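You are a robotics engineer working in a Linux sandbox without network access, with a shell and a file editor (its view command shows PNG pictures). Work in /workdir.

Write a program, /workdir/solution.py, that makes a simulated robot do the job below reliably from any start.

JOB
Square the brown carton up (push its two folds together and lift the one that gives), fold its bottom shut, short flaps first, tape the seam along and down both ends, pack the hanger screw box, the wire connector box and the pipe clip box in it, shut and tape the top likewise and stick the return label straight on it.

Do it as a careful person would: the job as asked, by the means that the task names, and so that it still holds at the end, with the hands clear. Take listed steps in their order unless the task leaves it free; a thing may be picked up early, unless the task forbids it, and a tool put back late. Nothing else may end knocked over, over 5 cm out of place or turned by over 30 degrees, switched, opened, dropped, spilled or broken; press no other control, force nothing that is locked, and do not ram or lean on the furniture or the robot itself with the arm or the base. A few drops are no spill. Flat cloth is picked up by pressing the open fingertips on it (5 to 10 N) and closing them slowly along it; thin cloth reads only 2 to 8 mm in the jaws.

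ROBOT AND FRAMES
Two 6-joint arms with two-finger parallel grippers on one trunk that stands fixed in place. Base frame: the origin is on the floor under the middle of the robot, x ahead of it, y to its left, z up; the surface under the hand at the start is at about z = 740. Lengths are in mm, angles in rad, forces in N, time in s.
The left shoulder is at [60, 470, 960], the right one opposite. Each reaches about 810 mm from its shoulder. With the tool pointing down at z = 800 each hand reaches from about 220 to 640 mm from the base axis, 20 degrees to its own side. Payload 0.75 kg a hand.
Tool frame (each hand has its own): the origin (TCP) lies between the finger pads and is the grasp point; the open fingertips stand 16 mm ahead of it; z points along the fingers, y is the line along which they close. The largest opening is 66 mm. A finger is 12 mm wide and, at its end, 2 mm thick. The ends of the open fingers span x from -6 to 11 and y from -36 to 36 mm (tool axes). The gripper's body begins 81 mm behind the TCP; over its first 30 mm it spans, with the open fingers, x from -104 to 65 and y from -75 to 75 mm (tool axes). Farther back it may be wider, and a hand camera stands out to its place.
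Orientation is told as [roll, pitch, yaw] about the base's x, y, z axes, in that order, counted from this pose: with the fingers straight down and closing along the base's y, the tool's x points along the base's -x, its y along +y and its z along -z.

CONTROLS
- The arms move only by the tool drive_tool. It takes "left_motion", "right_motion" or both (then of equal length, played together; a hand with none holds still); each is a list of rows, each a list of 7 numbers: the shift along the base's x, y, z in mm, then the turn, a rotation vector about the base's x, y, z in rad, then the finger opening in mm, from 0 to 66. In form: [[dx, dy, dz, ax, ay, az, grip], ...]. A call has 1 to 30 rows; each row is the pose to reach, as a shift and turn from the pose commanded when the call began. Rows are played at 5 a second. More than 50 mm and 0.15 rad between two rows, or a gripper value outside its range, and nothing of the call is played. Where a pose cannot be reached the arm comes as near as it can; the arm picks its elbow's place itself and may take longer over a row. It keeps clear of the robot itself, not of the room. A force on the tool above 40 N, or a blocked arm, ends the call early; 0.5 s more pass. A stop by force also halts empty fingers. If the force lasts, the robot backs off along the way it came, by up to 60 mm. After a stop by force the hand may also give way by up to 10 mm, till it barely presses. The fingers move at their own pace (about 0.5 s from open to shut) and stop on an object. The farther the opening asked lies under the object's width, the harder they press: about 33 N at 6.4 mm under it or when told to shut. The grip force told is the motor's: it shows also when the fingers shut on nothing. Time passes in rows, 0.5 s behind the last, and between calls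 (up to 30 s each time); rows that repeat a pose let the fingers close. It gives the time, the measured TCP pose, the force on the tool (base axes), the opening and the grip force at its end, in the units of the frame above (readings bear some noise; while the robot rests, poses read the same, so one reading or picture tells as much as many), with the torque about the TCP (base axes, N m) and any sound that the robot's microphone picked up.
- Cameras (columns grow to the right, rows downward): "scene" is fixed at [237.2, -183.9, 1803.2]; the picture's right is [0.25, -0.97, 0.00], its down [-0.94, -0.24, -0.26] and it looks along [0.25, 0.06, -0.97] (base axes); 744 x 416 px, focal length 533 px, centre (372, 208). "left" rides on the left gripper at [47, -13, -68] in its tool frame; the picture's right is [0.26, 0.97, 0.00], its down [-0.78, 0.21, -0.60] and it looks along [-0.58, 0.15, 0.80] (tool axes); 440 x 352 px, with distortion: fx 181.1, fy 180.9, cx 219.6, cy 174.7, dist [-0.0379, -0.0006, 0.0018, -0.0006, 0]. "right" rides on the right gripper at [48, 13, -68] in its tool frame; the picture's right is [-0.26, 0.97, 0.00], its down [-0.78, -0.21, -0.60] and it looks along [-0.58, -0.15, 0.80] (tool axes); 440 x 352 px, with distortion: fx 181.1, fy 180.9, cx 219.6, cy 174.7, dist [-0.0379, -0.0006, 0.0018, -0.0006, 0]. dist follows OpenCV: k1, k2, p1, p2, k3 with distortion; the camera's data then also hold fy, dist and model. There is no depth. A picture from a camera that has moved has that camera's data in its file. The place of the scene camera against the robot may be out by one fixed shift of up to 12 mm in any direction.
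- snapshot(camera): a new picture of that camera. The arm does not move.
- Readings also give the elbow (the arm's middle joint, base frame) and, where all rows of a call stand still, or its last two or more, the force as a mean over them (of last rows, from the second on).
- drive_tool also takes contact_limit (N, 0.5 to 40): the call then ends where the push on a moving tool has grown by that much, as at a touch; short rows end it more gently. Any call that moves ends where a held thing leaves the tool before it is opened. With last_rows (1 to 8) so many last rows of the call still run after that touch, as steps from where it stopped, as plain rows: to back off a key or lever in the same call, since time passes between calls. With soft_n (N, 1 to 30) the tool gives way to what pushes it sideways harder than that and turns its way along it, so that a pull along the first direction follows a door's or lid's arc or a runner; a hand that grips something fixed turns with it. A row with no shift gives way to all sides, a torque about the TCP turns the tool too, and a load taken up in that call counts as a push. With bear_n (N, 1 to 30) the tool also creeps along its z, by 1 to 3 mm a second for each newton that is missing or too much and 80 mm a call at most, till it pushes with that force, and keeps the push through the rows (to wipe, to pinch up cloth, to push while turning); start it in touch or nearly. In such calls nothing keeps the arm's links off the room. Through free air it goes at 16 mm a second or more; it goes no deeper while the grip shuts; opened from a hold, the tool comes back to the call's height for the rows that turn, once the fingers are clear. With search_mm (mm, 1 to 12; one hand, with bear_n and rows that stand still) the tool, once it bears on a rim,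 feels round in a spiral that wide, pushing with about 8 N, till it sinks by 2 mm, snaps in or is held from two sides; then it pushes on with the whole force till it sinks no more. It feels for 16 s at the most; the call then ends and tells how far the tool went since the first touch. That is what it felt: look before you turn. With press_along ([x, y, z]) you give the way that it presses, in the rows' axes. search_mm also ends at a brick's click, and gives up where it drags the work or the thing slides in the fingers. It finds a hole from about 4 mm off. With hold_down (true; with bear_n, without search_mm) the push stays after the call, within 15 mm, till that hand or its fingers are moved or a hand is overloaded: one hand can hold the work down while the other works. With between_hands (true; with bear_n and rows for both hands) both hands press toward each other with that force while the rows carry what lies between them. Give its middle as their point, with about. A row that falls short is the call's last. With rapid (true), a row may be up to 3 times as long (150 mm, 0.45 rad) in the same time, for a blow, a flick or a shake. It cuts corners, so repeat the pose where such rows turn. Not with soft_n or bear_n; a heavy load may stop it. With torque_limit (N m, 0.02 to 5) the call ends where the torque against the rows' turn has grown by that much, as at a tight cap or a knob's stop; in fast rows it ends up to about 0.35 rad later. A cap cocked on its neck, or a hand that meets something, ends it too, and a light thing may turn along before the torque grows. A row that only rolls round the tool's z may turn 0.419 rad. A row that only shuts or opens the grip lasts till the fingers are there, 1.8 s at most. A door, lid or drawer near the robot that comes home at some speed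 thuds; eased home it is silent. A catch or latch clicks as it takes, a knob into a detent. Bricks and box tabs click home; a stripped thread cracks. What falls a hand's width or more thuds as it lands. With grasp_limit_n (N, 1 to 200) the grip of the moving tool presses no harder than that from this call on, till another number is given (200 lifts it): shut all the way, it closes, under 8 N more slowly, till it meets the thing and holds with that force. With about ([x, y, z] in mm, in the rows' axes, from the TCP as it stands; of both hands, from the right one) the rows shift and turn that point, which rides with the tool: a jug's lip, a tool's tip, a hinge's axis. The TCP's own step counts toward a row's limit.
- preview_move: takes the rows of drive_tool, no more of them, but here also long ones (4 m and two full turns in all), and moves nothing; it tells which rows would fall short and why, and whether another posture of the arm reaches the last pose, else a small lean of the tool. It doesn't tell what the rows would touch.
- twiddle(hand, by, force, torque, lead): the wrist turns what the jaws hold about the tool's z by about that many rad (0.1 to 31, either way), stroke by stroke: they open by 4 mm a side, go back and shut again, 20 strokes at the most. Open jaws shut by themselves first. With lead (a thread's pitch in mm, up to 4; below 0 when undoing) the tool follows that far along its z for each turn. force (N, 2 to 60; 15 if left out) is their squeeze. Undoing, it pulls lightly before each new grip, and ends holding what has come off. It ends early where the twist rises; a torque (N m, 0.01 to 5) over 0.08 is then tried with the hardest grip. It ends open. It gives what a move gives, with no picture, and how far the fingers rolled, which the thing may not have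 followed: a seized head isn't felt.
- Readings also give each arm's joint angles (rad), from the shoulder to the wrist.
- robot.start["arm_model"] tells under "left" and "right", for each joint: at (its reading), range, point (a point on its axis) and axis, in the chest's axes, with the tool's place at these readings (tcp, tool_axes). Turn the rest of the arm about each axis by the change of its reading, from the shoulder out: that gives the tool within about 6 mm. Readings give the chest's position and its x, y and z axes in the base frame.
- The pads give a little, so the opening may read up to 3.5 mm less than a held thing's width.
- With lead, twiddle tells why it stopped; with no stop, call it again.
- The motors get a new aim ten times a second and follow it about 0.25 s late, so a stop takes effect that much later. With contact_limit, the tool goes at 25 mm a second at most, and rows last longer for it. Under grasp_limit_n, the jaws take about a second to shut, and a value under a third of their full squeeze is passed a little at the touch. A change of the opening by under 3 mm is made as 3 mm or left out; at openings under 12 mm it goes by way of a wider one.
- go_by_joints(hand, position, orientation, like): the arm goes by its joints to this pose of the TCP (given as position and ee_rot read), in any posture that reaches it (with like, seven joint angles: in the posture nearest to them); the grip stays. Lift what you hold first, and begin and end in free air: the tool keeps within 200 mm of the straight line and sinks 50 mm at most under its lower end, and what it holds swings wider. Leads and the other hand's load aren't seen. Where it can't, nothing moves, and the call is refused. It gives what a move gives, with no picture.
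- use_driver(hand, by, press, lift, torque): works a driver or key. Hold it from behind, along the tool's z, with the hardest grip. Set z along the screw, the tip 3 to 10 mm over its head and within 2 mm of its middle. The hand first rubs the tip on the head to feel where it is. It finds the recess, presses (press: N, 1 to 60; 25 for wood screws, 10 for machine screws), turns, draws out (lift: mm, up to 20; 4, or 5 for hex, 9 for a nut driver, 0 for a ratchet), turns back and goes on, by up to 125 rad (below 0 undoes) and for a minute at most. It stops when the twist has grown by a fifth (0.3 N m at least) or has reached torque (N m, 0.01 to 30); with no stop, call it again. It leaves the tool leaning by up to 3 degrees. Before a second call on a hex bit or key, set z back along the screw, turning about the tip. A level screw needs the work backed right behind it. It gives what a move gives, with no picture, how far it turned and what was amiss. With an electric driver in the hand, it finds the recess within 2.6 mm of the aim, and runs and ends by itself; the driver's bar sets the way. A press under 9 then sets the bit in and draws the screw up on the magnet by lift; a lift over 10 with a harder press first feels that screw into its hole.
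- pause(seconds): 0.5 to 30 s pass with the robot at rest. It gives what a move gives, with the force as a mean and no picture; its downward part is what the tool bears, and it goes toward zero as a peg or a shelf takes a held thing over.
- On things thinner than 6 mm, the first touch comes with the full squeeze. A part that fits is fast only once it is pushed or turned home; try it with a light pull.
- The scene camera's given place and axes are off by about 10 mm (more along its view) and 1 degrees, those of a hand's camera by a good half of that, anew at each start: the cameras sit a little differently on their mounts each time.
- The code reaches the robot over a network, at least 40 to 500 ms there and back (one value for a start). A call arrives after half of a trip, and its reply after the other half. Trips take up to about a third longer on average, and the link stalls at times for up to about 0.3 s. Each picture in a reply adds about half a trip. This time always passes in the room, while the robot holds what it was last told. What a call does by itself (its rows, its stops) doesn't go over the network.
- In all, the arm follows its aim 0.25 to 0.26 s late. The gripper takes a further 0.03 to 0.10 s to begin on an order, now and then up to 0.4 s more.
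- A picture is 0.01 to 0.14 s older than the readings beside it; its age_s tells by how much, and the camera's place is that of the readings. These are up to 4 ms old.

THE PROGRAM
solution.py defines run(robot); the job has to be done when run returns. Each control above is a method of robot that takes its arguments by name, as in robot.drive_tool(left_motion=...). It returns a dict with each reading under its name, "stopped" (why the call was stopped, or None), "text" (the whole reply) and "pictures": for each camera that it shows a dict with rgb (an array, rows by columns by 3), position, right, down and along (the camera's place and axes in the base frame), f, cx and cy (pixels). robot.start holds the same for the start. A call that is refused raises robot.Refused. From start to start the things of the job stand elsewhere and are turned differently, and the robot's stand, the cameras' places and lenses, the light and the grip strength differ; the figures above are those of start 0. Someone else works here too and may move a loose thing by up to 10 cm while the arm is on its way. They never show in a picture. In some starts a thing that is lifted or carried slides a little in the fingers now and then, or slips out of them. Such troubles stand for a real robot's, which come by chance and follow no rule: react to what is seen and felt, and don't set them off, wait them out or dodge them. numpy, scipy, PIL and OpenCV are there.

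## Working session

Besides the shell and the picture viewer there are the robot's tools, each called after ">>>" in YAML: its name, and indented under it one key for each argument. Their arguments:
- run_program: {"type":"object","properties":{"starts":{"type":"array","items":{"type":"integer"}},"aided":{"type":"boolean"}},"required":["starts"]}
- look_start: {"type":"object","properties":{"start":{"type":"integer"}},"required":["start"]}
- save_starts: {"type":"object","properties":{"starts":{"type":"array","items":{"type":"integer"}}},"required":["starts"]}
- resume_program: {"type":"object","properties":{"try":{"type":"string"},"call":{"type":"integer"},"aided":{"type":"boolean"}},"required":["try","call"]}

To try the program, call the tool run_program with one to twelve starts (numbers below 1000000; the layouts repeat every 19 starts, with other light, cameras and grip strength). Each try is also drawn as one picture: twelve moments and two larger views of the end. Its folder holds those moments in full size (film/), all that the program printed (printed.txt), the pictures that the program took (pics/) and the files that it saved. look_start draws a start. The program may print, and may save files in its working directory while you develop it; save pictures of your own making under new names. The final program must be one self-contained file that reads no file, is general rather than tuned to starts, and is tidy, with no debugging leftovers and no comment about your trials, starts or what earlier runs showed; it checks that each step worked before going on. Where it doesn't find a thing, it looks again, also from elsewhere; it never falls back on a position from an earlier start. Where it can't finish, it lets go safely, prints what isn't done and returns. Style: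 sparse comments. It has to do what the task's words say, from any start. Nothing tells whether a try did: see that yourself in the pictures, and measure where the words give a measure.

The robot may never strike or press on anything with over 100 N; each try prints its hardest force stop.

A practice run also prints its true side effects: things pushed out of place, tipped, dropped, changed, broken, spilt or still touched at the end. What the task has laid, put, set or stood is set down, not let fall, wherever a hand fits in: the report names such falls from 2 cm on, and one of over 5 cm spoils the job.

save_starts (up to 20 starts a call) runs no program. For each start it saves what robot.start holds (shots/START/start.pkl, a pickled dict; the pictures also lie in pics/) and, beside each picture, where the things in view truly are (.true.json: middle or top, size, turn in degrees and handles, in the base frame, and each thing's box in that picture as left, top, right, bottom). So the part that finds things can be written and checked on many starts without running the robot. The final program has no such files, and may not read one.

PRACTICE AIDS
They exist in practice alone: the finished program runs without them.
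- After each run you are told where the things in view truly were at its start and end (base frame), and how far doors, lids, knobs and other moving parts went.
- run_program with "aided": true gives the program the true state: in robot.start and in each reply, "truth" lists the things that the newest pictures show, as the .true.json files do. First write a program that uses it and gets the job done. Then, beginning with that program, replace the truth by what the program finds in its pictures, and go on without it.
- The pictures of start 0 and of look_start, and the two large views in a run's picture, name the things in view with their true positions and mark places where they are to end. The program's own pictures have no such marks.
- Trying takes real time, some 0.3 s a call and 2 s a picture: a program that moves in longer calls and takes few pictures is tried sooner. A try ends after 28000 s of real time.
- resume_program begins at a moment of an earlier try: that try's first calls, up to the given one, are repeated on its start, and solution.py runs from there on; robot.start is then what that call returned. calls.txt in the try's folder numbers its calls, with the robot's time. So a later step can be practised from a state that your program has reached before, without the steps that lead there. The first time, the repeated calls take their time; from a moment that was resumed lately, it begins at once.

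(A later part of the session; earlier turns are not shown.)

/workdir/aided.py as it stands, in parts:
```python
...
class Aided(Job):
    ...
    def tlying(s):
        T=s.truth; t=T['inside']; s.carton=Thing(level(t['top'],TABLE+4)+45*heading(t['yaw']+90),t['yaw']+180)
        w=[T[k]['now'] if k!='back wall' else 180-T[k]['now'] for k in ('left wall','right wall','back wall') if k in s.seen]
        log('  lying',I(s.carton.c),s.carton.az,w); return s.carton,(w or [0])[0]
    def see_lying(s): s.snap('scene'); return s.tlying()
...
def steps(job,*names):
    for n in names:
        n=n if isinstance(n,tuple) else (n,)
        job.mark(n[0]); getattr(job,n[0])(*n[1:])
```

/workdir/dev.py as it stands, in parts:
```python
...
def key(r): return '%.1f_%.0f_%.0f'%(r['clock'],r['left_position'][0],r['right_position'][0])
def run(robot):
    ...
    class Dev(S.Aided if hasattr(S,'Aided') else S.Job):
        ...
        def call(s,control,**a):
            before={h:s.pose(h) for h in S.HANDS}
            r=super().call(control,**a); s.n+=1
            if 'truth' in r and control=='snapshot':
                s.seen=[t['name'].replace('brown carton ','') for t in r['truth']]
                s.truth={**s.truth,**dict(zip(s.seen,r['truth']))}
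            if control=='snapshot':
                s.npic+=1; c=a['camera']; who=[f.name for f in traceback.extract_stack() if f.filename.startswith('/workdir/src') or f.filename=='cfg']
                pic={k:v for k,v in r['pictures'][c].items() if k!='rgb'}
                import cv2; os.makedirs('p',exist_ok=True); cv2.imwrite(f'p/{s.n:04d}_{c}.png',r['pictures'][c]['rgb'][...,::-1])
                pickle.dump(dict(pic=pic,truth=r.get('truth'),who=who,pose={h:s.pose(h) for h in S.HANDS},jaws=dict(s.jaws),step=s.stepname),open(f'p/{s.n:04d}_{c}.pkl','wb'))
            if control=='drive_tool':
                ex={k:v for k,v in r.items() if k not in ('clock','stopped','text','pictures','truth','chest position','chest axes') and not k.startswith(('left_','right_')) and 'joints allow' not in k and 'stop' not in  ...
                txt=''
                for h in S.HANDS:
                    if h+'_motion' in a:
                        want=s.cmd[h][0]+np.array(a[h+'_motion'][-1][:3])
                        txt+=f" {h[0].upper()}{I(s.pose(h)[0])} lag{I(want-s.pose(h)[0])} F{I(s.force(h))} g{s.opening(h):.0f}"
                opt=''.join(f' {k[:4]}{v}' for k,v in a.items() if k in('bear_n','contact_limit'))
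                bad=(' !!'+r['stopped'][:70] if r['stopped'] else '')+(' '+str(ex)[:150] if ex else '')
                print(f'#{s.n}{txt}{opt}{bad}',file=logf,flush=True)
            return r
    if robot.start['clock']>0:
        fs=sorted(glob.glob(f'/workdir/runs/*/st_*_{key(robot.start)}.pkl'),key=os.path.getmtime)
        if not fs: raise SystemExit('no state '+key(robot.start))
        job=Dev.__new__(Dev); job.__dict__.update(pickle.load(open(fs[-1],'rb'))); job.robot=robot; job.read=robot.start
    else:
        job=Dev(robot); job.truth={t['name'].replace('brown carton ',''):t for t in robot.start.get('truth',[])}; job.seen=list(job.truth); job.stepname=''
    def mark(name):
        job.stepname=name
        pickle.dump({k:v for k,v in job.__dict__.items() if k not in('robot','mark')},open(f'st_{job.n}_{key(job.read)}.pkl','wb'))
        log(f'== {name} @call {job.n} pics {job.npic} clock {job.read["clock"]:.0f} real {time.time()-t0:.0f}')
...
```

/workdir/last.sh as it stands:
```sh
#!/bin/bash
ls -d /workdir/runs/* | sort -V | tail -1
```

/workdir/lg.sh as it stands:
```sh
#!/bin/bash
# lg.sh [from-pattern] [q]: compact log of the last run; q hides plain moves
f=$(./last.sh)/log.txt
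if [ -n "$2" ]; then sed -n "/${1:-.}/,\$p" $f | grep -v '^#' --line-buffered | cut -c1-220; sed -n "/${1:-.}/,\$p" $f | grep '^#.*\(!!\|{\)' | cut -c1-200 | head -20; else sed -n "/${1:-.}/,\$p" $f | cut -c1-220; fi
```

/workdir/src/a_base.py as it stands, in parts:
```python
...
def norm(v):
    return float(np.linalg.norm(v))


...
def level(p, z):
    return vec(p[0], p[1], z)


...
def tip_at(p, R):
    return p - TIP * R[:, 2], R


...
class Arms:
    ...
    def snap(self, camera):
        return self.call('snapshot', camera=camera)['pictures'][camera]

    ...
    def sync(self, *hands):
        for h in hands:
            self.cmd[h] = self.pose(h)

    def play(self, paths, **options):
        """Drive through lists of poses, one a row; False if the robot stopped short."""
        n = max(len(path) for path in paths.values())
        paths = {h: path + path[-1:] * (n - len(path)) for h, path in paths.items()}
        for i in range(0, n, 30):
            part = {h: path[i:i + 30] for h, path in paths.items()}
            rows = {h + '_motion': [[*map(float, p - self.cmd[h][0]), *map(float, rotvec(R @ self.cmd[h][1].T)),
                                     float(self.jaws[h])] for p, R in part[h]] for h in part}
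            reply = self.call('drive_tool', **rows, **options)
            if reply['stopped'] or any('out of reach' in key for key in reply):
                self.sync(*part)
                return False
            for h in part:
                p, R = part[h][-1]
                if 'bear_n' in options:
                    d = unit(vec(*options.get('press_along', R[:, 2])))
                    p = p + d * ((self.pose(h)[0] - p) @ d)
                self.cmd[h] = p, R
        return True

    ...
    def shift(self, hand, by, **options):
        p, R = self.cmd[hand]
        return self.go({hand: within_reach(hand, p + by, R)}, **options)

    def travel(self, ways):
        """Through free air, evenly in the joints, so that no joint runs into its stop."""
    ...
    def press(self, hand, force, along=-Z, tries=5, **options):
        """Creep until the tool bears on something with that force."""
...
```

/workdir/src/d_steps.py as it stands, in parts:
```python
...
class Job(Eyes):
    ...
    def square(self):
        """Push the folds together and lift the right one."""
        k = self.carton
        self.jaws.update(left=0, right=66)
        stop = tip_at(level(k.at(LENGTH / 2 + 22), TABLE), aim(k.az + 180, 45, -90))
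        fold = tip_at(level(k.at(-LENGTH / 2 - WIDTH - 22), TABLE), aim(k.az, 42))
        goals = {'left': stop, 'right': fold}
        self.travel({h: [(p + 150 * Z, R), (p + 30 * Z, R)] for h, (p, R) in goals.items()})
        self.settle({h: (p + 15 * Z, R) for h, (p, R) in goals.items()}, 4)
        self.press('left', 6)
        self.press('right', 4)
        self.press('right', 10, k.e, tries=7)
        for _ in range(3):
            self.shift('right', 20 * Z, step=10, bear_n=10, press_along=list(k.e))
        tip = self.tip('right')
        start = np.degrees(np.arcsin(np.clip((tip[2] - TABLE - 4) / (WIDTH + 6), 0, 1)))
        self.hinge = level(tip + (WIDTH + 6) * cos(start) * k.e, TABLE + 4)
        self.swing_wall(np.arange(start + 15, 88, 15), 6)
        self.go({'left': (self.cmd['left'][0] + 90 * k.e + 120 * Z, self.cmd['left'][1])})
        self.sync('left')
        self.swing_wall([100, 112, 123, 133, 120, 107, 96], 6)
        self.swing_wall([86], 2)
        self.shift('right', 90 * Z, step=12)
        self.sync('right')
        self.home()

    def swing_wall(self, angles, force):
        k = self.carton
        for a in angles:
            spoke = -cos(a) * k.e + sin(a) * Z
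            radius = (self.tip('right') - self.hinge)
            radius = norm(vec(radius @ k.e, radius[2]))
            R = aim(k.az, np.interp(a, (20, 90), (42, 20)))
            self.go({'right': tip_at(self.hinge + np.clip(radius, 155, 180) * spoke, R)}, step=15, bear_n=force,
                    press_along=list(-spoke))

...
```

```bash
cd /workdir; ./lg.sh drag_flat | head -52; nproc; uptime
```

```text
== drag_flat @call 33 pics 4 clock 52 real 52
  lying (520,-165,744) 90.0 [2.0]
#35 R(495,-252,791) lag(2,0,-8) F(2,1,4) g66
#36 R(496,-252,773) lag(1,-0,10) F(-2,-1,12) g66 bear5
#37 R(496,-252,773) lag(1,-0,0) F(-1,-1,9) g66 bear5
#38 R(378,-185,772) lag(-3,8,0) F(-5,-10,13) g66 bear7
#39 R(375,-176,773) lag(-2,7,-0) F(-4,-9,9) g66 bear5
#40 R(368,-174,876) lag(5,5,17) F(0,-1,-7) g66
#41 R(297,-463,1100) lag(-7,-7,-10) F(1,0,-6) g66
  lying (412,-95,744) 86.0 [2.0]
#43 R(386,-176,798) lag(-3,-6,-16) F(2,2,5) g66
#44 R(387,-176,773) lag(-4,-6,10) F(-2,-0,12) g66 bear5
#45 R(387,-176,773) lag(-4,-6,-0) F(-3,-1,8) g66 bear5
#46 R(373,-172,773) lag(-18,2,-0) F(6,0,12) g66 bear7
#47 R(352,-164,773) lag(-15,-4,-0) F(10,6,7) g66 bear5
#48 R(339,-169,875) lag(-2,1,18) F(0,-1,-7) g66
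#49 R(293,-462,1096) lag(-3,-8,-6) F(1,-1,-6) g66
  lying (376,-87,744) 85.0 [2.0]
== square @call 50 pics 7 clock 84 real 83
#51 L(389,67,784) lag(1,-1,-2) F(-1,0,4) g0 R(349,-401,798) lag(-1,-7,-17) F(2,-2,3) g66
#52 L(387,69,765) lag(3,-4,-1) F(-6,6,5) g0 R(344,-408,767) lag(2,-7,-14) F(-4,1,5) g66
#53 L(389,65,766) lag(4,-3,-1) F(-8,6,5) g0 R(348,-410,766) lag(2,-6,-14) F(-6,0,4) g66
#54 L(389,64,758) lag(3,-2,7) F(-8,7,10) g0 bear6
#55 L(390,64,758) lag(3,-2,0) F(-8,7,12) g0 bear6
#56 R(348,-410,754) lag(2,-6,-1) F(-6,-0,8) g66 bear4
#57 R(349,-410,753) lag(1,-5,0) F(-5,-1,10) g66 bear4
#58 R(356,-403,753) lag(-6,-13,0) F(-1,-8,8) g66 bear10
#59 R(359,-394,753) lag(-8,-9,0) F(-2,-11,10) g66 bear10
#60 R(359,-394,753) lag(-7,0,0) F(-3,-12,10) g66 bear10
#61 R(354,-382,766) lag(-2,-11,7) F(7,-1,-9) g66 bear10
#62 R(355,-374,786) lag(-2,-8,8) F(7,-1,-8) g66 bear10
#63 R(356,-366,807) lag(-2,-8,7) F(8,-0,-8) g66 bear10
#64 R(354,-339,835) lag(4,-7,14) F(-1,0,-8) g66 bear6
#65 R(356,-306,862) lag(5,-1,14) F(0,-1,-7) g66 bear6
#66 R(360,-272,880) lag(5,4,14) F(0,0,-6) g66 bear6
#67 R(365,-236,901) lag(3,6,9) F(-6,-2,-2) g66 bear6
#68 L(401,150,868) lag(-1,2,11) F(9,-5,-4) g0
#69 R(372,-178,897) lag(1,12,15) F(-9,-5,-1) g66 bear6
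#70 R(374,-147,895) lag(2,13,8) F(-8,-7,-1) g66 bear6
#71 R(376,-123,885) lag(3,14,4) F(-6,-7,2) g66 bear6
#72 R(378,-99,874) lag(3,11,-2) F(-8,-8,2) g66 bear6
#73 R(378,-122,885) lag(-1,7,9) F(10,8,-5) g66 bear6
#74 R(376,-150,901) lag(-1,3,6) F(9,8,-4) g66 bear6
#75 R(375,-178,908) lag(-2,2,5) F(9,7,-4) g66 bear6
#76 R(371,-204,913) lag(-1,1,1) F(9,6,-3) g66 bear2
#77 R(370,-206,998) lag(-0,2,5) F(1,1,-7) g66
#78 L(291,471,1097) lag(-1,-1,-7) F(1,-0,-5) g0 R(296,-468,1102) lag(-6,-2,-12) F(8,1,4) g66
== stand_up @call 78 pics 7 clock 133 real 123
  lying (379,-77,744) 84.0 [2.0]
#80 L(385,18,859) lag(3,-5,-5) F(-7,5,5) g66 R(351,-335,868) lag(1,-0,-14) F(-3,2,4) g66
#81 L(384,5,835) lag(2,-5,-6) F(-6,6,5) g66 R(352,-322,844) lag(1,0,-15) F(-4,0,7) g66
#82 L(388,-0,830) lag(1,-5,-7) F(-7,6,6) g66 R(355,-322,827) lag(-1,-0,-13) F(-4,1,6) g66
2
 19:18:52 up  4:03,  0 users,  load average: 0.00, 0.01, 0.00
```

```bash
cd /workdir; python3 - <<'EOF'
s=open('dev.py').read()
s=s.replace("r=super().call(control,**a); s.n+=1","t1=time.time(); c1=s.read['clock']; r=super().call(control,**a); s.n+=1; print(control,len(a.get('left_motion',a.get('right_motion',[]))),'bear_n' in a,round(s.read['clock']-c1,2),round(time.time()-t1,2),file=open('times.txt','a'))")
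open('dev.py','w').write(s)
s=open('src/d_steps.py').read()
s=s.replace("""        self.press('right', 4)
        self.press('right', 10, k.e, tries=7)
""","""        self.press('right', 3)
        self.shift('right', 60 * k.e + 5 * Z, step=6, bear_n=1, press_along=[0, 0, -1])
        self.press('right', 10, k.e, tries=7)
""")
open('src/d_steps.py','w').write(s)
EOF
cat > cfg.py <<'EOF'
exec(open('/workdir/aided.py').read())
def main(job):
    steps(job,'square','stand_up',('shut',ON_FLAPS))
EOF
```

```text
(no output)
```

>>> resume_program:
  try: "043_start5"
  call: 50
  aided: true

```text
start 5: the program crashed; ended at 84 s after 0 calls; force stops 0; side effects: none; picture: runs/044_start5/film.png
truly, at the start (base frame, mm): hanger screw box middle [398.0, 162.0, 760.0], turned 84.0 degrees; brown carton inside top [475.0, -165.0, 828.0], turned -90.0 degrees; wire connector box middle [503.0, 227.0, 760.0], turned -74.0 degrees; pipe clip box middle [512.0, 92.0, 758.0], turned 139.0 degrees; return label middle [620.0, 80.0, 815.0], turned -90.0 degrees; brown carton left bottom flap middle [430.0, -130.0, 749.0], turned to 0.0 degrees (shut 90.0, open 0.0); brown carton front bottom flap middle [426.0, -165.0, 742.0], turned to 0.0 degrees (shut 90.0, open 0.0); brown carton left wall middle [520.0, -130.0, 749.0], turned to 2.0 degrees (shut 90.0, open 0.0); brown carton back bottom flap middle [426.0, -335.0, 752.0], turned to 0.0 degrees (shut 90.0, open 0.0); brown carton back wall middle [520.0, -335.0, 752.0], turned to 178.0 degrees (shut 90.0, open 0.0); brown carton left top flap middle [610.0, -130.0, 749.0], turned to 0.0 degrees (shut 90.0, open 0.0); brown carton front top flap middle [614.0, -165.0, 742.0], turned to 0.0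 degrees (shut 90.0, open 0.0); label feeder middle [646.0, 80.0, 777.0], turned -90.0 degrees; brown carton back top flap middle [614.0, -335.0, 752.0], turned to 0.0 degrees (shut 90.0, open 0.0)
truly, at the end (base frame, mm): hanger screw box middle [407.0, 331.0, 760.0], turned 180.0 degrees; brown carton inside top [331.0, -83.0, 828.0], turned -95.0 degrees; wire connector box middle [503.0, 227.0, 760.0], turned -74.0 degrees; pipe clip box middle [543.0, 345.0, 758.0], turned 179.0 degrees; return label middle [620.0, 80.0, 815.0], turned -90.0 degrees; brown carton right bottom flap middle [270.0, -283.0, 745.0], turned to 0.0 degrees (shut 90.0, open 0.0); brown carton back bottom flap middle [269.0, -248.0, 752.0], turned to 0.0 degrees (shut 90.0, open 0.0); brown carton back wall middle [363.0, -256.0, 752.0], turned to 178.0 degrees (shut 90.0, open 0.0); brown carton back top flap middle [456.0, -263.0, 752.0], turned to 0.0 degrees (shut 90.0, open 0.0); red tape gun middle [544.0, -596.0, 769.0], turned 10.0 degrees
truly, parts that move: brown carton left bottom flap turns from 90 (shut) to 0 (open) degrees: 0 at the start, 0 to 0 on the way, 0 at the end; brown carton front bottom flap turns from 90 (shut) to 0 (open) degrees: 0 at the start, 0 to 0 on the way, 0 at the end; brown carton left wall turns from 90 (shut) to 0 (open) degrees: 2 at the start, 2 to 2 on the way, 2 at the end; brown carton back bottom flap turns from 90 (shut) to 0 (open) degrees: 0 at the start, 0 to 0 on the way, 0 at the end; brown carton back wall turns from 90 (shut) to 0 (open) degrees: 178 at the start, 178 to 178 on the way, 178 at the end; brown carton left top flap turns from 90 (shut) to 0 (open) degrees: 0 at the start, 0 to 0 on the way, 0 at the end; brown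 carton front top flap turns from 90 (shut) to 0 (open) degrees: 0 at the start, 0 to 0 on the way, 0 at the end; brown carton back top flap turns from 90 (shut) to 0 (open) degrees: 0 at the start, 0 to 0 on the way, 0 at the end
no state 83.7_290_293
```

```bash
cd /workdir; ./lg.sh . | cut -c1-150 | sed -n '6,140p'; paste -sd';' $(./last.sh)/times.txt | sed 's/drive_tool //g; s/False/f/g; s/True/T/g' | cut -c1-1200
```

```text
paste: /workdir/runs/044_start5/times.txt: No such file or directory
```

```bash
cd /workdir; ls runs/043_start5/st_*; sed -n 47,53p runs/043_start5/calls.txt | paste -sd';'
```

```text
runs/043_start5/st_0_0.0_325_325.pkl
runs/043_start5/st_33_52.5_293_291.pkl
runs/043_start5/st_3_2.8_292_293.pkl
runs/043_start5/st_50_83.6_290_293.pkl
runs/043_start5/st_78_133.3_291_296.pkl
runs/043_start5/st_88_157.4_395_394.pkl
47 79.6 s drive_tool;48 81.0 s drive_tool;49 83.6 s drive_tool;50 83.7 s snapshot;51 88.5 s drive_tool;52 89.3 s drive_tool;53 90.1 s drive_tool
```

```bash
cd /workdir; python3 - <<'EOF'
s=open('dev.py').read()
s=s.replace("""fs=sorted(glob.glob(f'/workdir/runs/*/st_*_{key(robot.start)}.pkl'),key=os.path.getmtime)""",
"""want=[float(x) for x in key(robot.start).split('_')]
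        fs=sorted([f for f in glob.glob('/workdir/runs/*/st_*.pkl') if np.allclose([float(x) for x in f[:-4].split('_')[-3:]],want,atol=1.01)],key=os.path.getmtime)""")
open('dev.py','w').write(s)
EOF
```

```text
(no output)
```

>>> resume_program:
  try: "043_start5"
  call: 50
  aided: true

```text
start 5: the program ran to its end; ended at 159 s after 39 calls; force stops 0; side effects: none; picture: runs/045_start5/film.png
truly, at the start (base frame, mm): hanger screw box middle [398.0, 162.0, 760.0], turned 84.0 degrees; brown carton inside top [475.0, -165.0, 828.0], turned -90.0 degrees; wire connector box middle [503.0, 227.0, 760.0], turned -74.0 degrees; pipe clip box middle [512.0, 92.0, 758.0], turned 139.0 degrees; return label middle [620.0, 80.0, 815.0], turned -90.0 degrees; brown carton left bottom flap middle [430.0, -130.0, 749.0], turned to 0.0 degrees (shut 90.0, open 0.0); brown carton front bottom flap middle [426.0, -165.0, 742.0], turned to 0.0 degrees (shut 90.0, open 0.0); brown carton left wall middle [520.0, -130.0, 749.0], turned to 2.0 degrees (shut 90.0, open 0.0); brown carton back bottom flap middle [426.0, -335.0, 752.0], turned to 0.0 degrees (shut 90.0, open 0.0); brown carton back wall middle [520.0, -335.0, 752.0], turned to 178.0 degrees (shut 90.0, open 0.0); brown carton left top flap middle [610.0, -130.0, 749.0], turned to 0.0 degrees (shut 90.0, open 0.0); brown carton front top flap middle [614.0, -165.0, 742.0], turned to 0.0 degrees (shut 90.0, open 0.0); label feeder middle [646.0, 80.0, 777.0], turned -90.0 degrees; brown carton back top flap middle [614.0, -335.0, 752.0], turned to 0.0 degrees (shut 90.0, open 0.0)
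truly, at the end (base frame, mm): brown carton middle [330.0, 83.0, 742.0], turned -78.0 degrees; hanger screw box middle [407.0, 331.0, 760.0], turned 180.0 degrees; brown carton inside top [286.0, 74.0, 828.0], turned -78.0 degrees; wire connector box middle [503.0, 227.0, 760.0], turned -74.0 degrees; pipe clip box middle [543.0, 345.0, 758.0], turned 179.0 degrees; return label middle [620.0, 80.0, 815.0], turned -90.0 degrees; brown carton back wall middle [365.0, -83.0, 756.0], turned to 176.4 degrees (shut 90.0, open 0.0); brown carton back top flap middle [457.0, -63.0, 756.0], turned to 0.2 degrees (shut 90.0, open 0.0); brown carton back bottom flap middle [273.0, -102.0, 756.0], turned to 0.2 degrees (shut 90.0, open 0.0); brown carton front top flap middle [422.0, 103.0, 742.0], turned to 0.2 degrees (shut 90.0, open 0.0); brown carton left wall middle [322.0, 118.0, 751.0], turned to 3.6 degrees (shut 90.0, open 0.0); brown carton front bottom flap middle [238.0, 64.0, 742.0], turned to 0.3 degrees (shut 90.0, open 0.0); brown carton left top flap middle [410.0, 137.0, 751.0], turned to 0.2 degrees (shut 90.0, open 0.0); brown carton left bottom flap middle [234.0, 99.0, 751.0], turned to 0.1 degrees (shut 90.0, open 0.0); label feeder middle [646.0, 80.0, 777.0], turned -90.0 degrees
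truly, parts that move: brown carton left bottom flap turns from 90 (shut) to 0 (open) degrees: 0 at the start, 0 to 0.1 on the way, 0.1 at the end; brown carton front bottom flap turns from 90 (shut) to 0 (open) degrees: 0 at the start, 0 to 0.5 on the way, 0.3 at the end; brown carton left wall turns from 90 (shut) to 0 (open) degrees: 2 at the start, 2 to 78 on the way, 3.6 at the end; brown carton back bottom flap turns from 90 (shut) to 0 (open) degrees: 0 at the start, 0 to 0.2 on the way, 0.2 at the end; brown carton back wall turns from 90 (shut) to 0 (open) degrees: 178 at the start, 102 to 178 on the way, 176.4 at the end; brown carton left top flap turns from 90 (shut) to 0 (open) degrees: 0 at the start, 0 to 1.6 on the way, 0.2 at the end; brown carton front top flap turns from 90 (shut) to 0 (open) degrees: 0 at the start, 0 to 0.4 on the way, 0.2 at the end; brown carton back top flap turns from 90 (shut) to 0 (open) degrees: 0 at the start, 0 to 0.2 on the way, 0.2 at the end
```

```bash
cd /workdir; ./lg.sh . | cut -c1-150 | sed -n '8,140p'; paste -sd';' $(./last.sh)/times.txt | sed 's/drive_tool //g; s/False/f/g; s/True/T/g' | cut -c1-900
```

```text
#57 R(348,-410,753) lag(1,-5,3) F(-7,-1,8) g65 bear3
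#58 R(348,-410,753) lag(1,-5,0) F(-5,-2,8) g65 bear3
#59 R(359,-368,754) lag(-5,12,4) F(-4,-17,12) g66 bear1
#60 R(359,-367,754) lag(-4,11,0) F(-1,-12,4) g66 bear10
#61 R(358,-364,768) lag(-5,-2,5) F(5,-9,-10) g66 bear10
#62 R(359,-362,788) lag(-5,-2,5) F(5,-9,-9) g66 bear10
#63 R(359,-359,808) lag(-5,-2,6) F(6,-7,-7) g66 bear10
#64 R(360,-337,842) lag(1,-3,8) F(-2,-5,-7) g66 bear6
#65 R(368,-309,876) lag(-4,4,5) F(-3,-8,0) g66 bear6
#66 R(374,-271,904) lag(-7,4,2) F(-6,-11,10) g66 bear6
#67 R(380,-225,924) lag(-9,-0,-2) F(-5,-8,10) g66 bear6
#68 L(402,152,866) lag(-1,-1,13) F(8,-4,-6) g0
#69 R(384,-163,896) lag(-7,5,23) F(-7,-7,0) g66 bear6
#70 R(380,-125,894) lag(0,-4,9) F(-9,-8,-1) g66 bear6
#71 R(380,-100,881) lag(1,-3,8) F(-7,-8,0) g66 bear6
#72 R(383,-80,865) lag(1,-2,7) F(-7,-7,2) g66 bear6
#73 R(382,-104,873) lag(-1,-5,20) F(10,9,-3) g66 bear6
#74 R(381,-131,893) lag(-2,-10,14) F(9,9,-4) g66 bear6
#75 R(379,-158,902) lag(-3,-13,12) F(9,8,-3) g66 bear6
#76 R(376,-184,911) lag(-2,-14,2) F(9,8,-3) g66 bear2
#77 R(376,-185,997) lag(-2,-12,4) F(0,0,-7) g66
#78 L(291,470,1098) lag(-1,0,-8) F(1,-0,-5) g0 R(296,-467,1103) lag(-6,-3,-13) F(8,2,5) g66
== stand_up @call 78 pics 7 clock 134 real 46
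  lying (336,29,744) 102.0 []
#80 L(315,119,863) lag(3,-2,-9) F(-3,3,6) g66 R(388,-228,866) lag(2,3,-12) F(-3,-1,4) g66
#81 L(318,107,839) lag(2,-3,-10) F(-3,3,7) g66 R(385,-215,843) lag(3,2,-14) F(-7,-2,6) g66
#82 L(321,104,829) lag(2,-2,-10) F(-4,2,7) g66 R(390,-211,827) lag(0,1,-12) F(-6,-2,6) g66
#83 L(319,89,829) lag(5,-2,0) F(-2,3,-7) g66 R(383,-195,834) lag(1,1,-5) F(7,1,-9) g66
#84 L(326,66,834) lag(-2,22,-5) F(-3,4,0) g66 R(377,-173,834) lag(6,-22,-5) F(3,0,-6) g66 bear7
#85 L(332,41,839) lag(-4,25,-10) F(-3,5,6) g66 R(371,-150,834) lag(8,-22,-5) F(-3,-2,-3) g66 bear7
#86 L(338,18,839) lag(-5,23,-10) F(-5,6,6) g66 R(368,-129,835) lag(7,-21,-6) F(-5,-4,0) g66 bear7
#87 L(342,-5,838) lag(-4,23,-9) F(-4,6,6) g66 R(361,-103,838) lag(9,-26,-9) F(-5,-5,4) g66 bear7
span 67.3
#88 L(401,-104,988) lag(-69,145,-3) F(-3,5,1) g66 R(400,-106,994) lag(22,-119,-9) F(-8,-2,2) g66 bear7
ns)
           ~~~~~~~~~^^^^^^^^^^^^^^^^^^^^^^^^^^^^^^^^^^^^^^^^^^^^^^^^^^^^^^^^^^^^^^^^^^^^^^
  File "/workdir/src/a_base.py", line 179, in play
    reply = self.call('drive_tool', **rows, **options)
  File "/workdir/dev.py", line 23, in call
    t1=time.time(); c1=s.read['clock']; r=super().call(control,**a); s.n+=1; print(control,len(a.get('left_motion',a.get('right_motion',[]))),'bear_n'
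                                          ~~~~~~~~~~~~^^^^^^^^^^^^^
  File "/workdir/src/a_base.py", line 143, in call
    reply = getattr(self.robot, control)(**args)
           ~~~~~~~~~~~~^^
Refused: row 1 steps farther than a row can; nothing moved

== end @call 88 pics 8 clock 159 real 67
20 f 4.8 2.94;1 f 0.8 0.56;1 f 0.8 0.74;10 T 2.7 1.83;10 T 2.6 1.88;10 T 2.6 2.12;10 T 2.6 2.0;10 T 2.6 2.17;11 T 2.9 3.27;10 T 2.6 3.68;2 T 1.0 1.39;2 T 1.1 1.41;2 T 1.0 1.46;3 T 1.2 1.91;4 T 1.4 2.0;4 T 1.4 2.06;3 T 1.3 1.56;5 f 1.6 1.97;5 T 1.6 2.34;3 T 1.2 0.99;2 T 1.1 0.63;2 T 1.0 0.61;3 T 1.2 0.76;3 T 1.3 0.77;3 T 1.2 0.94;2 T 1.1 0.69;8 f 2.2 1.29;13 f 3.3 1.86;snapshot 0 f 0.0 0.68;27 f 6.4 3.64;2 f 1.0 0.75;1 f 0.9 1.13;4 f 1.5 1.3;8 T 2.2 1.61;8 T 2.2 2.59;8 T 2.2 2.65;8 T 2.3 2.33;30 T 6.6 4.28
```

```bash
cd /workdir; python3 - <<'EOF'
s=open('src/d_steps.py').read()
s=s.replace("""        self.swing_wall(np.arange(start + 15, 88, 15), 6)
""","""        self.swing_wall([(a, 7) for a in np.linspace(start, 92, 6)[1:]])
""")
s=s.replace("""        self.swing_wall([100, 112, 123, 133, 120, 107, 96], 6)
        self.swing_wall([86], 2)
""","""        self.swing_wall([(93, 13), (104, 13), (115, 11), (125, 9), (134, 8), (118, 7), (102, 6), (88, 3)])
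""")
s=s.replace("""    def swing_wall(self, angles, force):
        k = self.carton
        for a in angles:""","""    def swing_wall(self, stations):
        k = self.carton
        for a, force in stations:""")
s=s.replace("step=15, bear_n=force,\n                    press_along=list(-spoke))","step=12, bear_n=force,\n                    press_along=list(-spoke))\n            self.snap('scene'); self.tlying()")
open('src/d_steps.py','w').write(s)
s=open('src/a_base.py').read()
s=s.replace("if 'bear_n' in options:","if 'bear_n' in options and 'between_hands' not in options:")
s=s.replace("""            part = {h: path[i:i + 30] for h, path in paths.items()}
""","""            part = {h: path[i:i + 30] for h, path in paths.items()}
""")
open('src/a_base.py','w').write(s)
EOF
```

```text
(no output)
```

>>> resume_program:
  try: "043_start5"
  call: 50
  aided: true

```text
start 5: the program ran to its end; ended at 262 s after 115 calls; force stops 1, the hardest at 50 N; side effects: none; picture: runs/046_start5/film.png
truly, at the start (base frame, mm): hanger screw box middle [398.0, 162.0, 760.0], turned 84.0 degrees; brown carton inside top [475.0, -165.0, 828.0], turned -90.0 degrees; wire connector box middle [503.0, 227.0, 760.0], turned -74.0 degrees; pipe clip box middle [512.0, 92.0, 758.0], turned 139.0 degrees; return label middle [620.0, 80.0, 815.0], turned -90.0 degrees; brown carton left bottom flap middle [430.0, -130.0, 749.0], turned to 0.0 degrees (shut 90.0, open 0.0); brown carton front bottom flap middle [426.0, -165.0, 742.0], turned to 0.0 degrees (shut 90.0, open 0.0); brown carton left wall middle [520.0, -130.0, 749.0], turned to 2.0 degrees (shut 90.0, open 0.0); brown carton back bottom flap middle [426.0, -335.0, 752.0], turned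 to 0.0 degrees (shut 90.0, open 0.0); brown carton back wall middle [520.0, -335.0, 752.0], turned to 178.0 degrees (shut 90.0, open 0.0); brown carton left top flap middle [610.0, -130.0, 749.0], turned to 0.0 degrees (shut 90.0, open 0.0); brown carton front top flap middle [614.0, -165.0, 742.0], turned to 0.0 degrees (shut 90.0, open 0.0); label feeder middle [646.0, 80.0, 777.0], turned -90.0 degrees; brown carton back top flap middle [614.0, -335.0, 752.0], turned to 0.0 degrees (shut 90.0, open 0.0)
truly, at the end (base frame, mm): brown carton middle [432.0, -387.0, 876.0], turned -30.0 degrees; hanger screw box middle [407.0, 331.0, 760.0], turned 180.0 degrees; brown carton inside top [476.0, -312.0, 921.0], turned -30.0 degrees; wire connector box middle [503.0, 227.0, 760.0], turned -74.0 degrees; pipe clip box middle [543.0, 345.0, 758.0], turned 179.0 degrees; return label middle [620.0, 80.0, 815.0], turned -90.0 degrees; brown carton left top flap middle [391.0, -266.0, 787.0], turned to 0.2 degrees (shut 90.0, open 0.0); brown carton front bottom flap middle [426.0, -398.0, 968.0], turned to -17.2 degrees (shut 90.0, open 0.0); brown carton left wall middle [391.0, -266.0, 876.0], turned to 72.9 degrees (shut 90.0, open 0.0); brown carton back top flap middle [559.0, -270.0, 783.0], turned to 1.0 degrees (shut 90.0, open 0.0); brown carton left bottom flap middle [403.0, -279.0, 962.0], turned to 24.6 degrees (shut 90.0, open 0.0); brown carton back wall middle [559.0, -269.0, 876.0], turned to 107.1 degrees (shut 90.0, open 0.0); brown carton front top flap middle [433.0, -386.0, 783.0], turned to 1.6 degrees (shut 90.0, open 0.0); label feeder middle [646.0, 80.0, 777.0], turned -90.0 degrees; brown carton back bottom flap middle [560.0, -268.0, 970.0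], turned to -1.4 degrees (shut 90.0, open 0.0); brown carton right bottom flap middle [601.0, -391.0, 966.0], turned to -0.8 degrees (shut 90.0, open 0.0)
truly, parts that move: brown carton left bottom flap turns from 90 (shut) to 0 (open) degrees: 0 at the start, 0 to 46.3 on the way, 24.6 at the end; brown carton front bottom flap turns from 90 (shut) to 0 (open) degrees: 0 at the start, -33.9 to 0 on the way, -17.2 at the end; brown carton left wall turns from 90 (shut) to 0 (open) degrees: 2 at the start, 2 to 135 on the way, 72.9 at the end; brown carton back bottom flap turns from 90 (shut) to 0 (open) degrees: 0 at the start, -3.3 to 0 on the way, -1.4 at the end; brown carton back wall turns from 90 (shut) to 0 (open) degrees: 178 at the start, 45 to 178 on the way, 107.1 at the end; brown carton left top flap turns from 90 (shut) to 0 (open) degrees: 0 at the start, 0 to 4 on the way, 0.2 at the end; brown carton front top flap turns from 90 (shut) to 0 (open) degrees: 0 at the start, -4.4 to 5.9 on the way, 1.6 at the end; brown carton back top flap turns from 90 (shut) to 0 (open) degrees: 0 at the start, -0.9 to 1.3 on the way, 1 at the end
```

```bash
cd /workdir; ./lg.sh . | cut -c1-150 | sed -n '15,140p'
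```

```text
#64 R(362,-337,841) lag(-1,-3,9) F(-2,-6,-7) g66 bear7
  lying (386,-60,744) 82.0 [32.0, 32.0]
#66 R(368,-309,876) lag(-4,4,5) F(-2,-9,2) g66 bear7
  lying (386,-60,744) 82.0 [46.3, 46.3, 46.30000000000001]
#68 R(376,-272,904) lag(-9,4,2) F(-4,-11,9) g66 bear7
  lying (386,-60,744) 82.0 [61.2, 61.2, 61.2]
#70 R(382,-224,924) lag(-10,-2,-2) F(-4,-8,10) g66 bear7
  lying (386,-60,744) 82.0 [78.4, 78.4, 78.4]
#72 R(386,-178,929) lag(-12,-3,-1) F(-4,-8,10) g66 bear7
  lying (386,-60,744) 82.0 [93.9, 93.9, 93.9]
#74 L(402,150,867) lag(-1,2,12) F(9,-4,-5) g0
#75 R(384,-168,930) lag(-9,-10,0) F(3,-1,13) g66 bear13
  lying (386,-60,744) 82.0 [96.5, 96.5, 96.5]
#77 R(389,-136,923) lag(-9,-10,3) F(-1,-2,12) g66 bear13
  lying (386,-60,744) 82.0 [108.1, 108.1, 108.1]
#79 R(385,-112,894) lag(-1,-2,21) F(-8,-9,1) g66 bear11
  lying (386,-60,744) 82.0 [117.9, 117.9, 117.9]
#81 R(395,-101,877) lag(-8,2,9) F(-7,-12,7) g66 bear9
  lying (389,-67,744) 82.0 [130.8, 130.8, 130.9]
#83 R(404,-91,871) lag(-15,11,-0) F(-14,-24,22) g66 bear8
  lying (398,-65,744) 83.0 [135.0, 135.0, 135.0]
#85 R(391,-108,878) lag(-7,-7,18) F(10,7,-1) g66 bear7
  lying (398,-65,744) 83.0 [128.5, 128.5, 128.5]
#87 R(382,-142,890) lag(-3,-13,20) F(9,8,-3) g66 bear6
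  lying (398,-65,744) 83.0 [111.5, 111.5, 111.5]
#89 R(377,-175,905) lag(-4,-18,9) F(9,8,-3) g66 bear3
  lying (398,-65,744) 83.0 [97.5, 97.5, 97.5]
#91 R(375,-176,990) lag(-2,-16,4) F(0,0,-7) g66
#92 L(291,472,1098) lag(-1,-2,-8) F(-0,1,-5) g0 R(296,-467,1104) lag(-6,-3,-14) F(8,-0,5) g66
== stand_up @call 92 pics 20 clock 138 real 57
  lying (398,-65,744) 83.0 [78.4, 78.4]
#94 L(414,95,861) lag(3,-4,-7) F(-7,4,5) g66 R(372,-256,868) lag(2,-0,-14) F(-5,-1,6) g66
#95 L(412,82,837) lag(3,-4,-8) F(-6,4,5) g66 R(375,-244,843) lag(1,0,-14) F(-5,-2,6) g66
#96 L(415,78,829) lag(3,-4,-8) F(-7,4,6) g66 R(377,-242,829) lag(-0,-1,-14) F(-5,-0,7) g66
#97 L(413,66,829) lag(0,-6,-0) F(3,1,-4) g66 R(379,-226,837) lag(-1,1,-8) F(5,-1,-10) g66
#98 L(420,62,831) lag(-7,-1,-2) F(-6,12,3) g66 R(385,-222,837) lag(-7,-3,-8) F(-5,-10,-3) g66 bear7
#99 L(421,62,831) lag(-8,-1,-2) F(-5,10,2) g66 R(386,-222,837) lag(-8,-3,-8) F(-3,-9,-4) g66 bear7
span 254.2
#100 L(390,27,972) lag(-14,5,13) F(3,10,-10) g66 R(440,-252,996) lag(-20,7,-11) F(-6,-14,3) g66 bear7
#101 L(368,-18,886) lag(3,15,1) F(-8,14,6) g66 R(504,-260,899) lag(-15,4,-12) F(-9,-8,5) g66 bear7
#102 L(372,-16,873) lag(-1,13,-7) F(-6,11,8) g66 R(504,-261,879) lag(-14,4,-13) F(-8,-7,5) g66 bear5
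#103 R(517,-289,878) lag(-2,-23,-12) F(-15,-1,6) g66
#104 L(343,33,864) lag(2,18,2) F(4,-6,-9) g66
#105 L(334,50,1024) lag(0,1,-1) F(3,-5,-6) g66 R(530,-305,1020) lag(-5,-1,18) F(1,0,-6) g66
#106 L(290,468,1100) lag(0,2,-10) F(0,-1,-5) g66 R(295,-471,1092) lag(-5,1,-2) F(7,-0,4) g66
== shut @call 106 pics 21 clock 174 real 87
  standing (435,-150,875) 119.0 {'right': -0.0, 'front': 0.0, 'back': 0.0} 921.0
#108 L(327,24,1020) lag(3,-0,-7) F(-6,9,-2) g0 R(556,-321,1006) lag(-2,3,1) F(-23,0,-3) g0
#109 L(352,-20,989) lag(2,-1,-7) F(-7,12,-3) g0 R(540,-274,965) lag(-2,-0,12) F(25,2,-0) g0
#110 L(354,-24,971) lag(2,2,5) F(8,-15,0) g0 R(539,-274,976) lag(-3,-0,13) F(23,2,-1) g0
#111 L(355,-21,982) lag(1,3,5) F(7,-14,1) g0 R(538,-275,976) lag(-3,0,14) F(25,3,-0) g0
#112 L(368,-43,993) lag(-1,-2,-5) F(-8,15,-4) g0 R(530,-258,970) lag(-6,9,12) F(22,1,-0) g0
#113 L(372,-55,992) lag(1,-2,-7) F(-11,20,-3) g0 R(527,-253,966) lag(-13,23,13) F(26,-3,0) g0
#114 L(375,-68,985) lag(5,-0,-6) F(-13,19,-3) g0 R(513,-228,962) lag(-13,22,11) F(24,-1,0) g0
#115 L(379,-76,984) lag(10,2,-14) F(-13,18,2) g0 R(510,-218,956) lag(-16,22,8) F(22,-2,2) g0
#116 L(384,-86,982) lag(12,7,-23) F(-12,16,8) g0 R(510,-216,954) lag(-20,27,-1) F(21,-4,7) g0
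#117 L(387,-90,978) lag(16,11,-33) F(-11,13,13) g0 R(510,-214,951) lag(-27,33,-11) F(19,-4,13) g0
#118 L(389,-93,976) lag(18,15,-44) F(-2,-2,27) g0 R(511,-212,949) lag(-32,39,-23) F(18,-9,20) g0
#119 R(511,-213,949) lag(-32,40,-23) F(9,-9,12) g0 bear9
   short (435,-150,875) 119.0 {'left': 46.3, 'right': 3.2, 'front': -33.8, 'back': -1.2} 921.0 50.7
#121 L(388,-93,977) lag(21,20,-58) F(-19,23,21) g0
#122 L(388,-87,972) lag(23,21,-64) F(-17,19,27) g0
#123 L(387,-85,970) lag(22,27,-72) F(-12,11,30) g0 {'left hand out of reach, approached as far as the arm can': 'row 1 (row 1: the arm is stretched; s
   deep (435,-150,875) 119.0 {'left': 45.8, 'right': 3.2, 'front': -33.9, 'back': -1.2} 921.0 50.8
#125 L(386,-86,975) lag(-4,17,67) F(-6,7,2) g0 !!stopped in row 2 (left hand): the force on the tool passed its limit a
   rest (435,-150,875) 119.0 {'left': 34.5, 'right': 3.2, 'front': -32.4, 'back': -1.2} 921.0 49.1
#127 L(385,-86,976) lag(-94,-54,27) F(-2,3,1) g0 {'left hand out of reach, approached as far as the arm can': 'row 1 (row 1: the arm is stretched; sho
#128 L(366,-97,972) lag(-7,-3,12) F(10,-19,2) g0
#129 L(322,-121,1004) lag(-2,-2,-0) F(-6,19,-5) g0
#130 L(332,-118,998) lag(-1,0,4) F(4,-13,4) g0
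#131 L(345,-111,985) lag(-0,2,11) F(8,-21,4) g0
#132 L(353,-106,979) lag(4,3,8) F(4,-13,2) g0
#133 L(363,-102,970) lag(7,6,5) F(6,-18,3) g0
#134 L(366,-100,965) lag(13,9,-3) F(3,-15,7) g0
#135 L(368,-100,963) lag(21,15,-17) F(-1,-10,12) g0
#136 L(368,-100,963) lag(21,15,-16) F(-2,-8,12) g0 bear9
   front (430,-96,875) 162.0 {'left': 41.9, 'right': 2.9, 'front': -31.1, 'back': -1.2} 921.0 48.7
#138 R(532,-252,1000) lag(-34,44,-1) F(-18,-3,-3) g0
#139 R(575,-166,1007) lag(0,-4,-5) F(3,0,6) g0
#140 R(576,-167,1000) lag(1,-6,-3) F(4,1,5) g0
#141 R(547,-180,990) lag(1,-5,12) F(21,6,2) g0
#142 R(535,-192,989) lag(1,-4,12) F(20,5,1) g0
#143 R(522,-198,985) lag(1,-5,10) F(19,6,1) g0
#144 R(512,-206,976) lag(1,-4,10) F(17,5,1) g0
#145 R(502,-209,966) lag(1,-5,9) F(17,5,-1) g0
#146 R(495,-212,953) lag(3,-5,7) F(17,4,-1) g0
#147 R(493,-215,943) lag(2,-6,3) F(13,3,1) g0
#148 R(492,-215,916) lag(3,-5,29) F(2,1,5) g0 bear9
#149 R(492,-215,879) lag(3,-5,38) F(3,1,4) g0 bear9
#150 R(492,-215,839) lag(3,-6,39) F(2,1,5) g0 bear9
#151 R(492,-215,800) lag(3,-5,40) F(1,0,4) g0 bear9
#152 R(489,-215,761) lag(6,-5,39) F(-8,-2,8) g0 bear9
   back (445,-274,875) 151.0 {'left': 24.6, 'front': -16.7, 'back': -1.4} 938.0 69.8
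#154 L(390,-81,934) lag(-1,-4,42) F(-3,6,-4) g66
#155 L(402,-85,920) lag(-1,-4,31) F(-10,16,-1) g66
#156 L(401,-86,920) lag(-2,-4,31) F(-9,16,-2) g66
#157 L(400,-88,920) lag(-2,-3,30) F(1,-1,3) g66
#158 L(400,-89,884) lag(-2,-2,67) F(2,-2,5) g66 bear10
#159 L(400,-89,841) lag(-2,-2,43) F(2,-2,4) g66 bear10
#160 L(398,-88,795) lag(-1,-3,46) F(-1,1,3) g66 bear10
#161 L(398,-89,762) lag(-0,-2,33) F(-6,10,13) g66 bear10
#162 L(398,-89,762) lag(-1,-2,0) F(-8,14,13) g66 bear10
#163 R(514,-269,832) lag(10,-4,29) F(-0,1,-7) g0
#164 R(303,-467,1107) lag(-13,-3,-17) F(8,1,4) g0
   straddled (476,-312,875) 150.0 {'left': 24.6, 'right': -0.8, 'front': -17.2, 'back': -1.4} 921.0 72.9
== end @call 165 pics 28 clock 262 real 170
```

```bash
cd /workdir; cat > cfg.py <<'EOF'
exec(open('/workdir/aided.py').read())
def main(job):
    s=job; k,a=s.see_lying(); s.jaws['right']=66
    for n,hold in enumerate((0,0,10,30,90)):
        s.hinge=level(k.at(-120),TABLE+4); R=aim(k.az,20)
        p=s.hinge+170*(-cos(a)*k.e+sin(a)*Z)+9*k.e
        if n==0: s.travel({'right':tip_at(p+60*Z,R)})
        s.go({'right':tip_at(p+12*Z,R)}); s.press('right',8)
        def sw(st):
            for a,force in st:
                spoke=-cos(a)*k.e+sin(a)*Z; r=s.tip('right')-s.hinge; r=norm(vec(r@k.e,r[2]))
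                s.go({'right':tip_at(s.hinge+np.clip(r,155,185)*spoke,R)},step=12,bear_n=force,press_along=list(-spoke))
        sw([(93,13),(106,13),(117,11),(127,9),(135,8)]); s.see_lying()
        for i in range(int(np.ceil(hold/30))): s.call('pause',seconds=min(hold,30))
        sw([(118,7),(102,6),(90,4),(82,3)]); s.see_lying(); s.shift('right',60*Z,step=8); s.sync('right'); log('hold',hold); k,a=s.see_lying()
EOF
```

```text
(no output)
```

>>> resume_program:
  try: "046_start5"
  call: 92
  aided: true

```text
start 5: the program ran to its end; ended at 374 s after 87 calls; force stops 0; side effects: none; picture: runs/047_start5/film.png
truly, at the start (base frame, mm): hanger screw box middle [398.0, 162.0, 760.0], turned 84.0 degrees; brown carton inside top [475.0, -165.0, 828.0], turned -90.0 degrees; wire connector box middle [503.0, 227.0, 760.0], turned -74.0 degrees; pipe clip box middle [512.0, 92.0, 758.0], turned 139.0 degrees; return label middle [620.0, 80.0, 815.0], turned -90.0 degrees; brown carton left bottom flap middle [430.0, -130.0, 749.0], turned to 0.0 degrees (shut 90.0, open 0.0); brown carton front bottom flap middle [426.0, -165.0, 742.0], turned to 0.0 degrees (shut 90.0, open 0.0); brown carton left wall middle [520.0, -130.0, 749.0], turned to 2.0 degrees (shut 90.0, open 0.0); brown carton back bottom flap middle [426.0, -335.0, 752.0], turned to 0.0 degrees (shut 90.0, open 0.0); brown carton back wall middle [520.0, -335.0, 752.0], turned to 178.0 degrees (shut 90.0, open 0.0); brown carton left top flap middle [610.0, -130.0, 749.0], turned to 0.0 degrees (shut 90.0, open 0.0); brown carton front top flap middle [614.0, -165.0, 742.0], turned to 0.0 degrees (shut 90.0, open 0.0); label feeder middle [646.0, 80.0, 777.0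], turned -90.0 degrees; brown carton back top flap middle [614.0, -335.0, 752.0], turned to 0.0 degrees (shut 90.0, open 0.0)
truly, at the end (base frame, mm): brown carton middle [413.0, -86.0, 742.0], turned -93.0 degrees; hanger screw box middle [407.0, 331.0, 760.0], turned 180.0 degrees; wire connector box middle [503.0, 227.0, 760.0], turned -74.0 degrees; pipe clip box middle [543.0, 345.0, 758.0], turned 179.0 degrees; return label middle [620.0, 80.0, 815.0], turned -90.0 degrees; brown carton right wall middle [407.0, -202.0, 829.0], turned to 94.0 degrees (shut 90.0, open 0.0); brown carton back wall middle [413.0, -74.0, 915.0], turned to 86.0 degrees (shut 90.0, open 0.0); brown carton right bottom flap middle [317.0, -198.0, 828.0], turned to 0.0 degrees (shut 90.0, open 0.0); brown carton right top flap middle [497.0, -206.0, 828.0], turned to -0.1 degrees (shut 90.0, open 0.0); brown carton back bottom flap middle [320.0, -70.0, 915.0], turned to 0.0 degrees (shut 90.0, open 0.0); brown carton back top flap middle [507.0, -79.0, 915.0], turned to 0.0 degrees (shut 90.0, open 0.0); brown carton front bottom flap middle [319.0, -82.0, 742.0], turned to 0.3 degrees (shut 90.0, open 0.0); brown carton front top flap middle [507.0, -91.0, 742.0], turned to 1.0 degrees (shut 90.0, open 0.0); brown carton left wall middle [419.0, 41.0, 828.0], turned to 94.0 degrees (shut 90.0, open 0.0); brown carton left bottom flap middle [329.0, 46.0, 828.0], turned to -0.0 degrees (shut 90.0, open 0.0); brown carton left top flap middle [509.0, 37.0, 828.0], turned to 0.0 degrees (shut 90.0, open 0.0)
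truly, parts that move: brown carton left bottom flap turns from 90 (shut) to 0 (open) degrees: 0 at the start, 0 to 0 on the way, -0 at the end; brown carton front bottom flap turns from 90 (shut) to 0 (open) degrees: 0 at the start, 0 to 0.3 on the way, 0.3 at the end; brown carton left wall turns from 90 (shut) to 0 (open) degrees: 2 at the start, 2 to 135 on the way, 94 at the end; brown carton back bottom flap turns from 90 (shut) to 0 (open) degrees: 0 at the start, 0 to 0 on the way, 0 at the end; brown carton back wall turns from 90 (shut) to 0 (open) degrees: 178 at the start, 45 to 178 on the way, 86 at the end; brown carton left top flap turns from 90 (shut) to 0 (open) degrees: 0 at the start, 0 to 0 on the way, 0 at the end; brown carton front top flap turns from 90 (shut) to 0 (open) degrees: 0 at the start, 0 to 1.2 on the way, 1 at the end; brown carton back top flap turns from 90 (shut) to 0 (open) degrees: 0 at the start, 0 to 0 on the way, 0 at the end
```

```bash
cd /workdir; ./lg.sh . q
```

```text
  lying (398,-65,744) 83.0 [78.4, 78.4]
  lying (396,-78,744) 86.0 [135.0, 135.0, 135.0]
  lying (395,-78,744) 86.0 [91.5, 91.5, 91.5]
hold 0
  lying (395,-78,744) 86.0 [87.7, 87.7]
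  lying (399,-82,744) 86.0 [135.0, 135.0, 135.0]
  lying (399,-82,744) 86.0 [91.6, 91.6, 91.6]
hold 0
  lying (399,-82,744) 86.0 [91.0, 91.0, 91.0]
  lying (403,-85,744) 87.0 [135.0, 135.0, 135.0]
  lying (404,-84,744) 87.0 [94.1, 94.1, 94.1]
hold 10
  lying (404,-84,744) 87.0 [93.9, 93.9, 93.9]
  lying (407,-90,744) 87.0 [135.0, 135.0, 135.0]
  lying (408,-87,744) 87.0 [94.2, 94.2, 94.2]
hold 30
  lying (408,-87,744) 87.0 [94.0, 94.0, 94.0]
  lying (412,-92,744) 87.0 [135.0, 135.0, 135.0]
  lying (413,-86,744) 87.0 [94.0, 94.0, 94.0]
hold 90
  lying (413,-86,744) 87.0 [94.0, 94.0, 94.0]
== end @call 179 pics 36 clock 374 real 193
```

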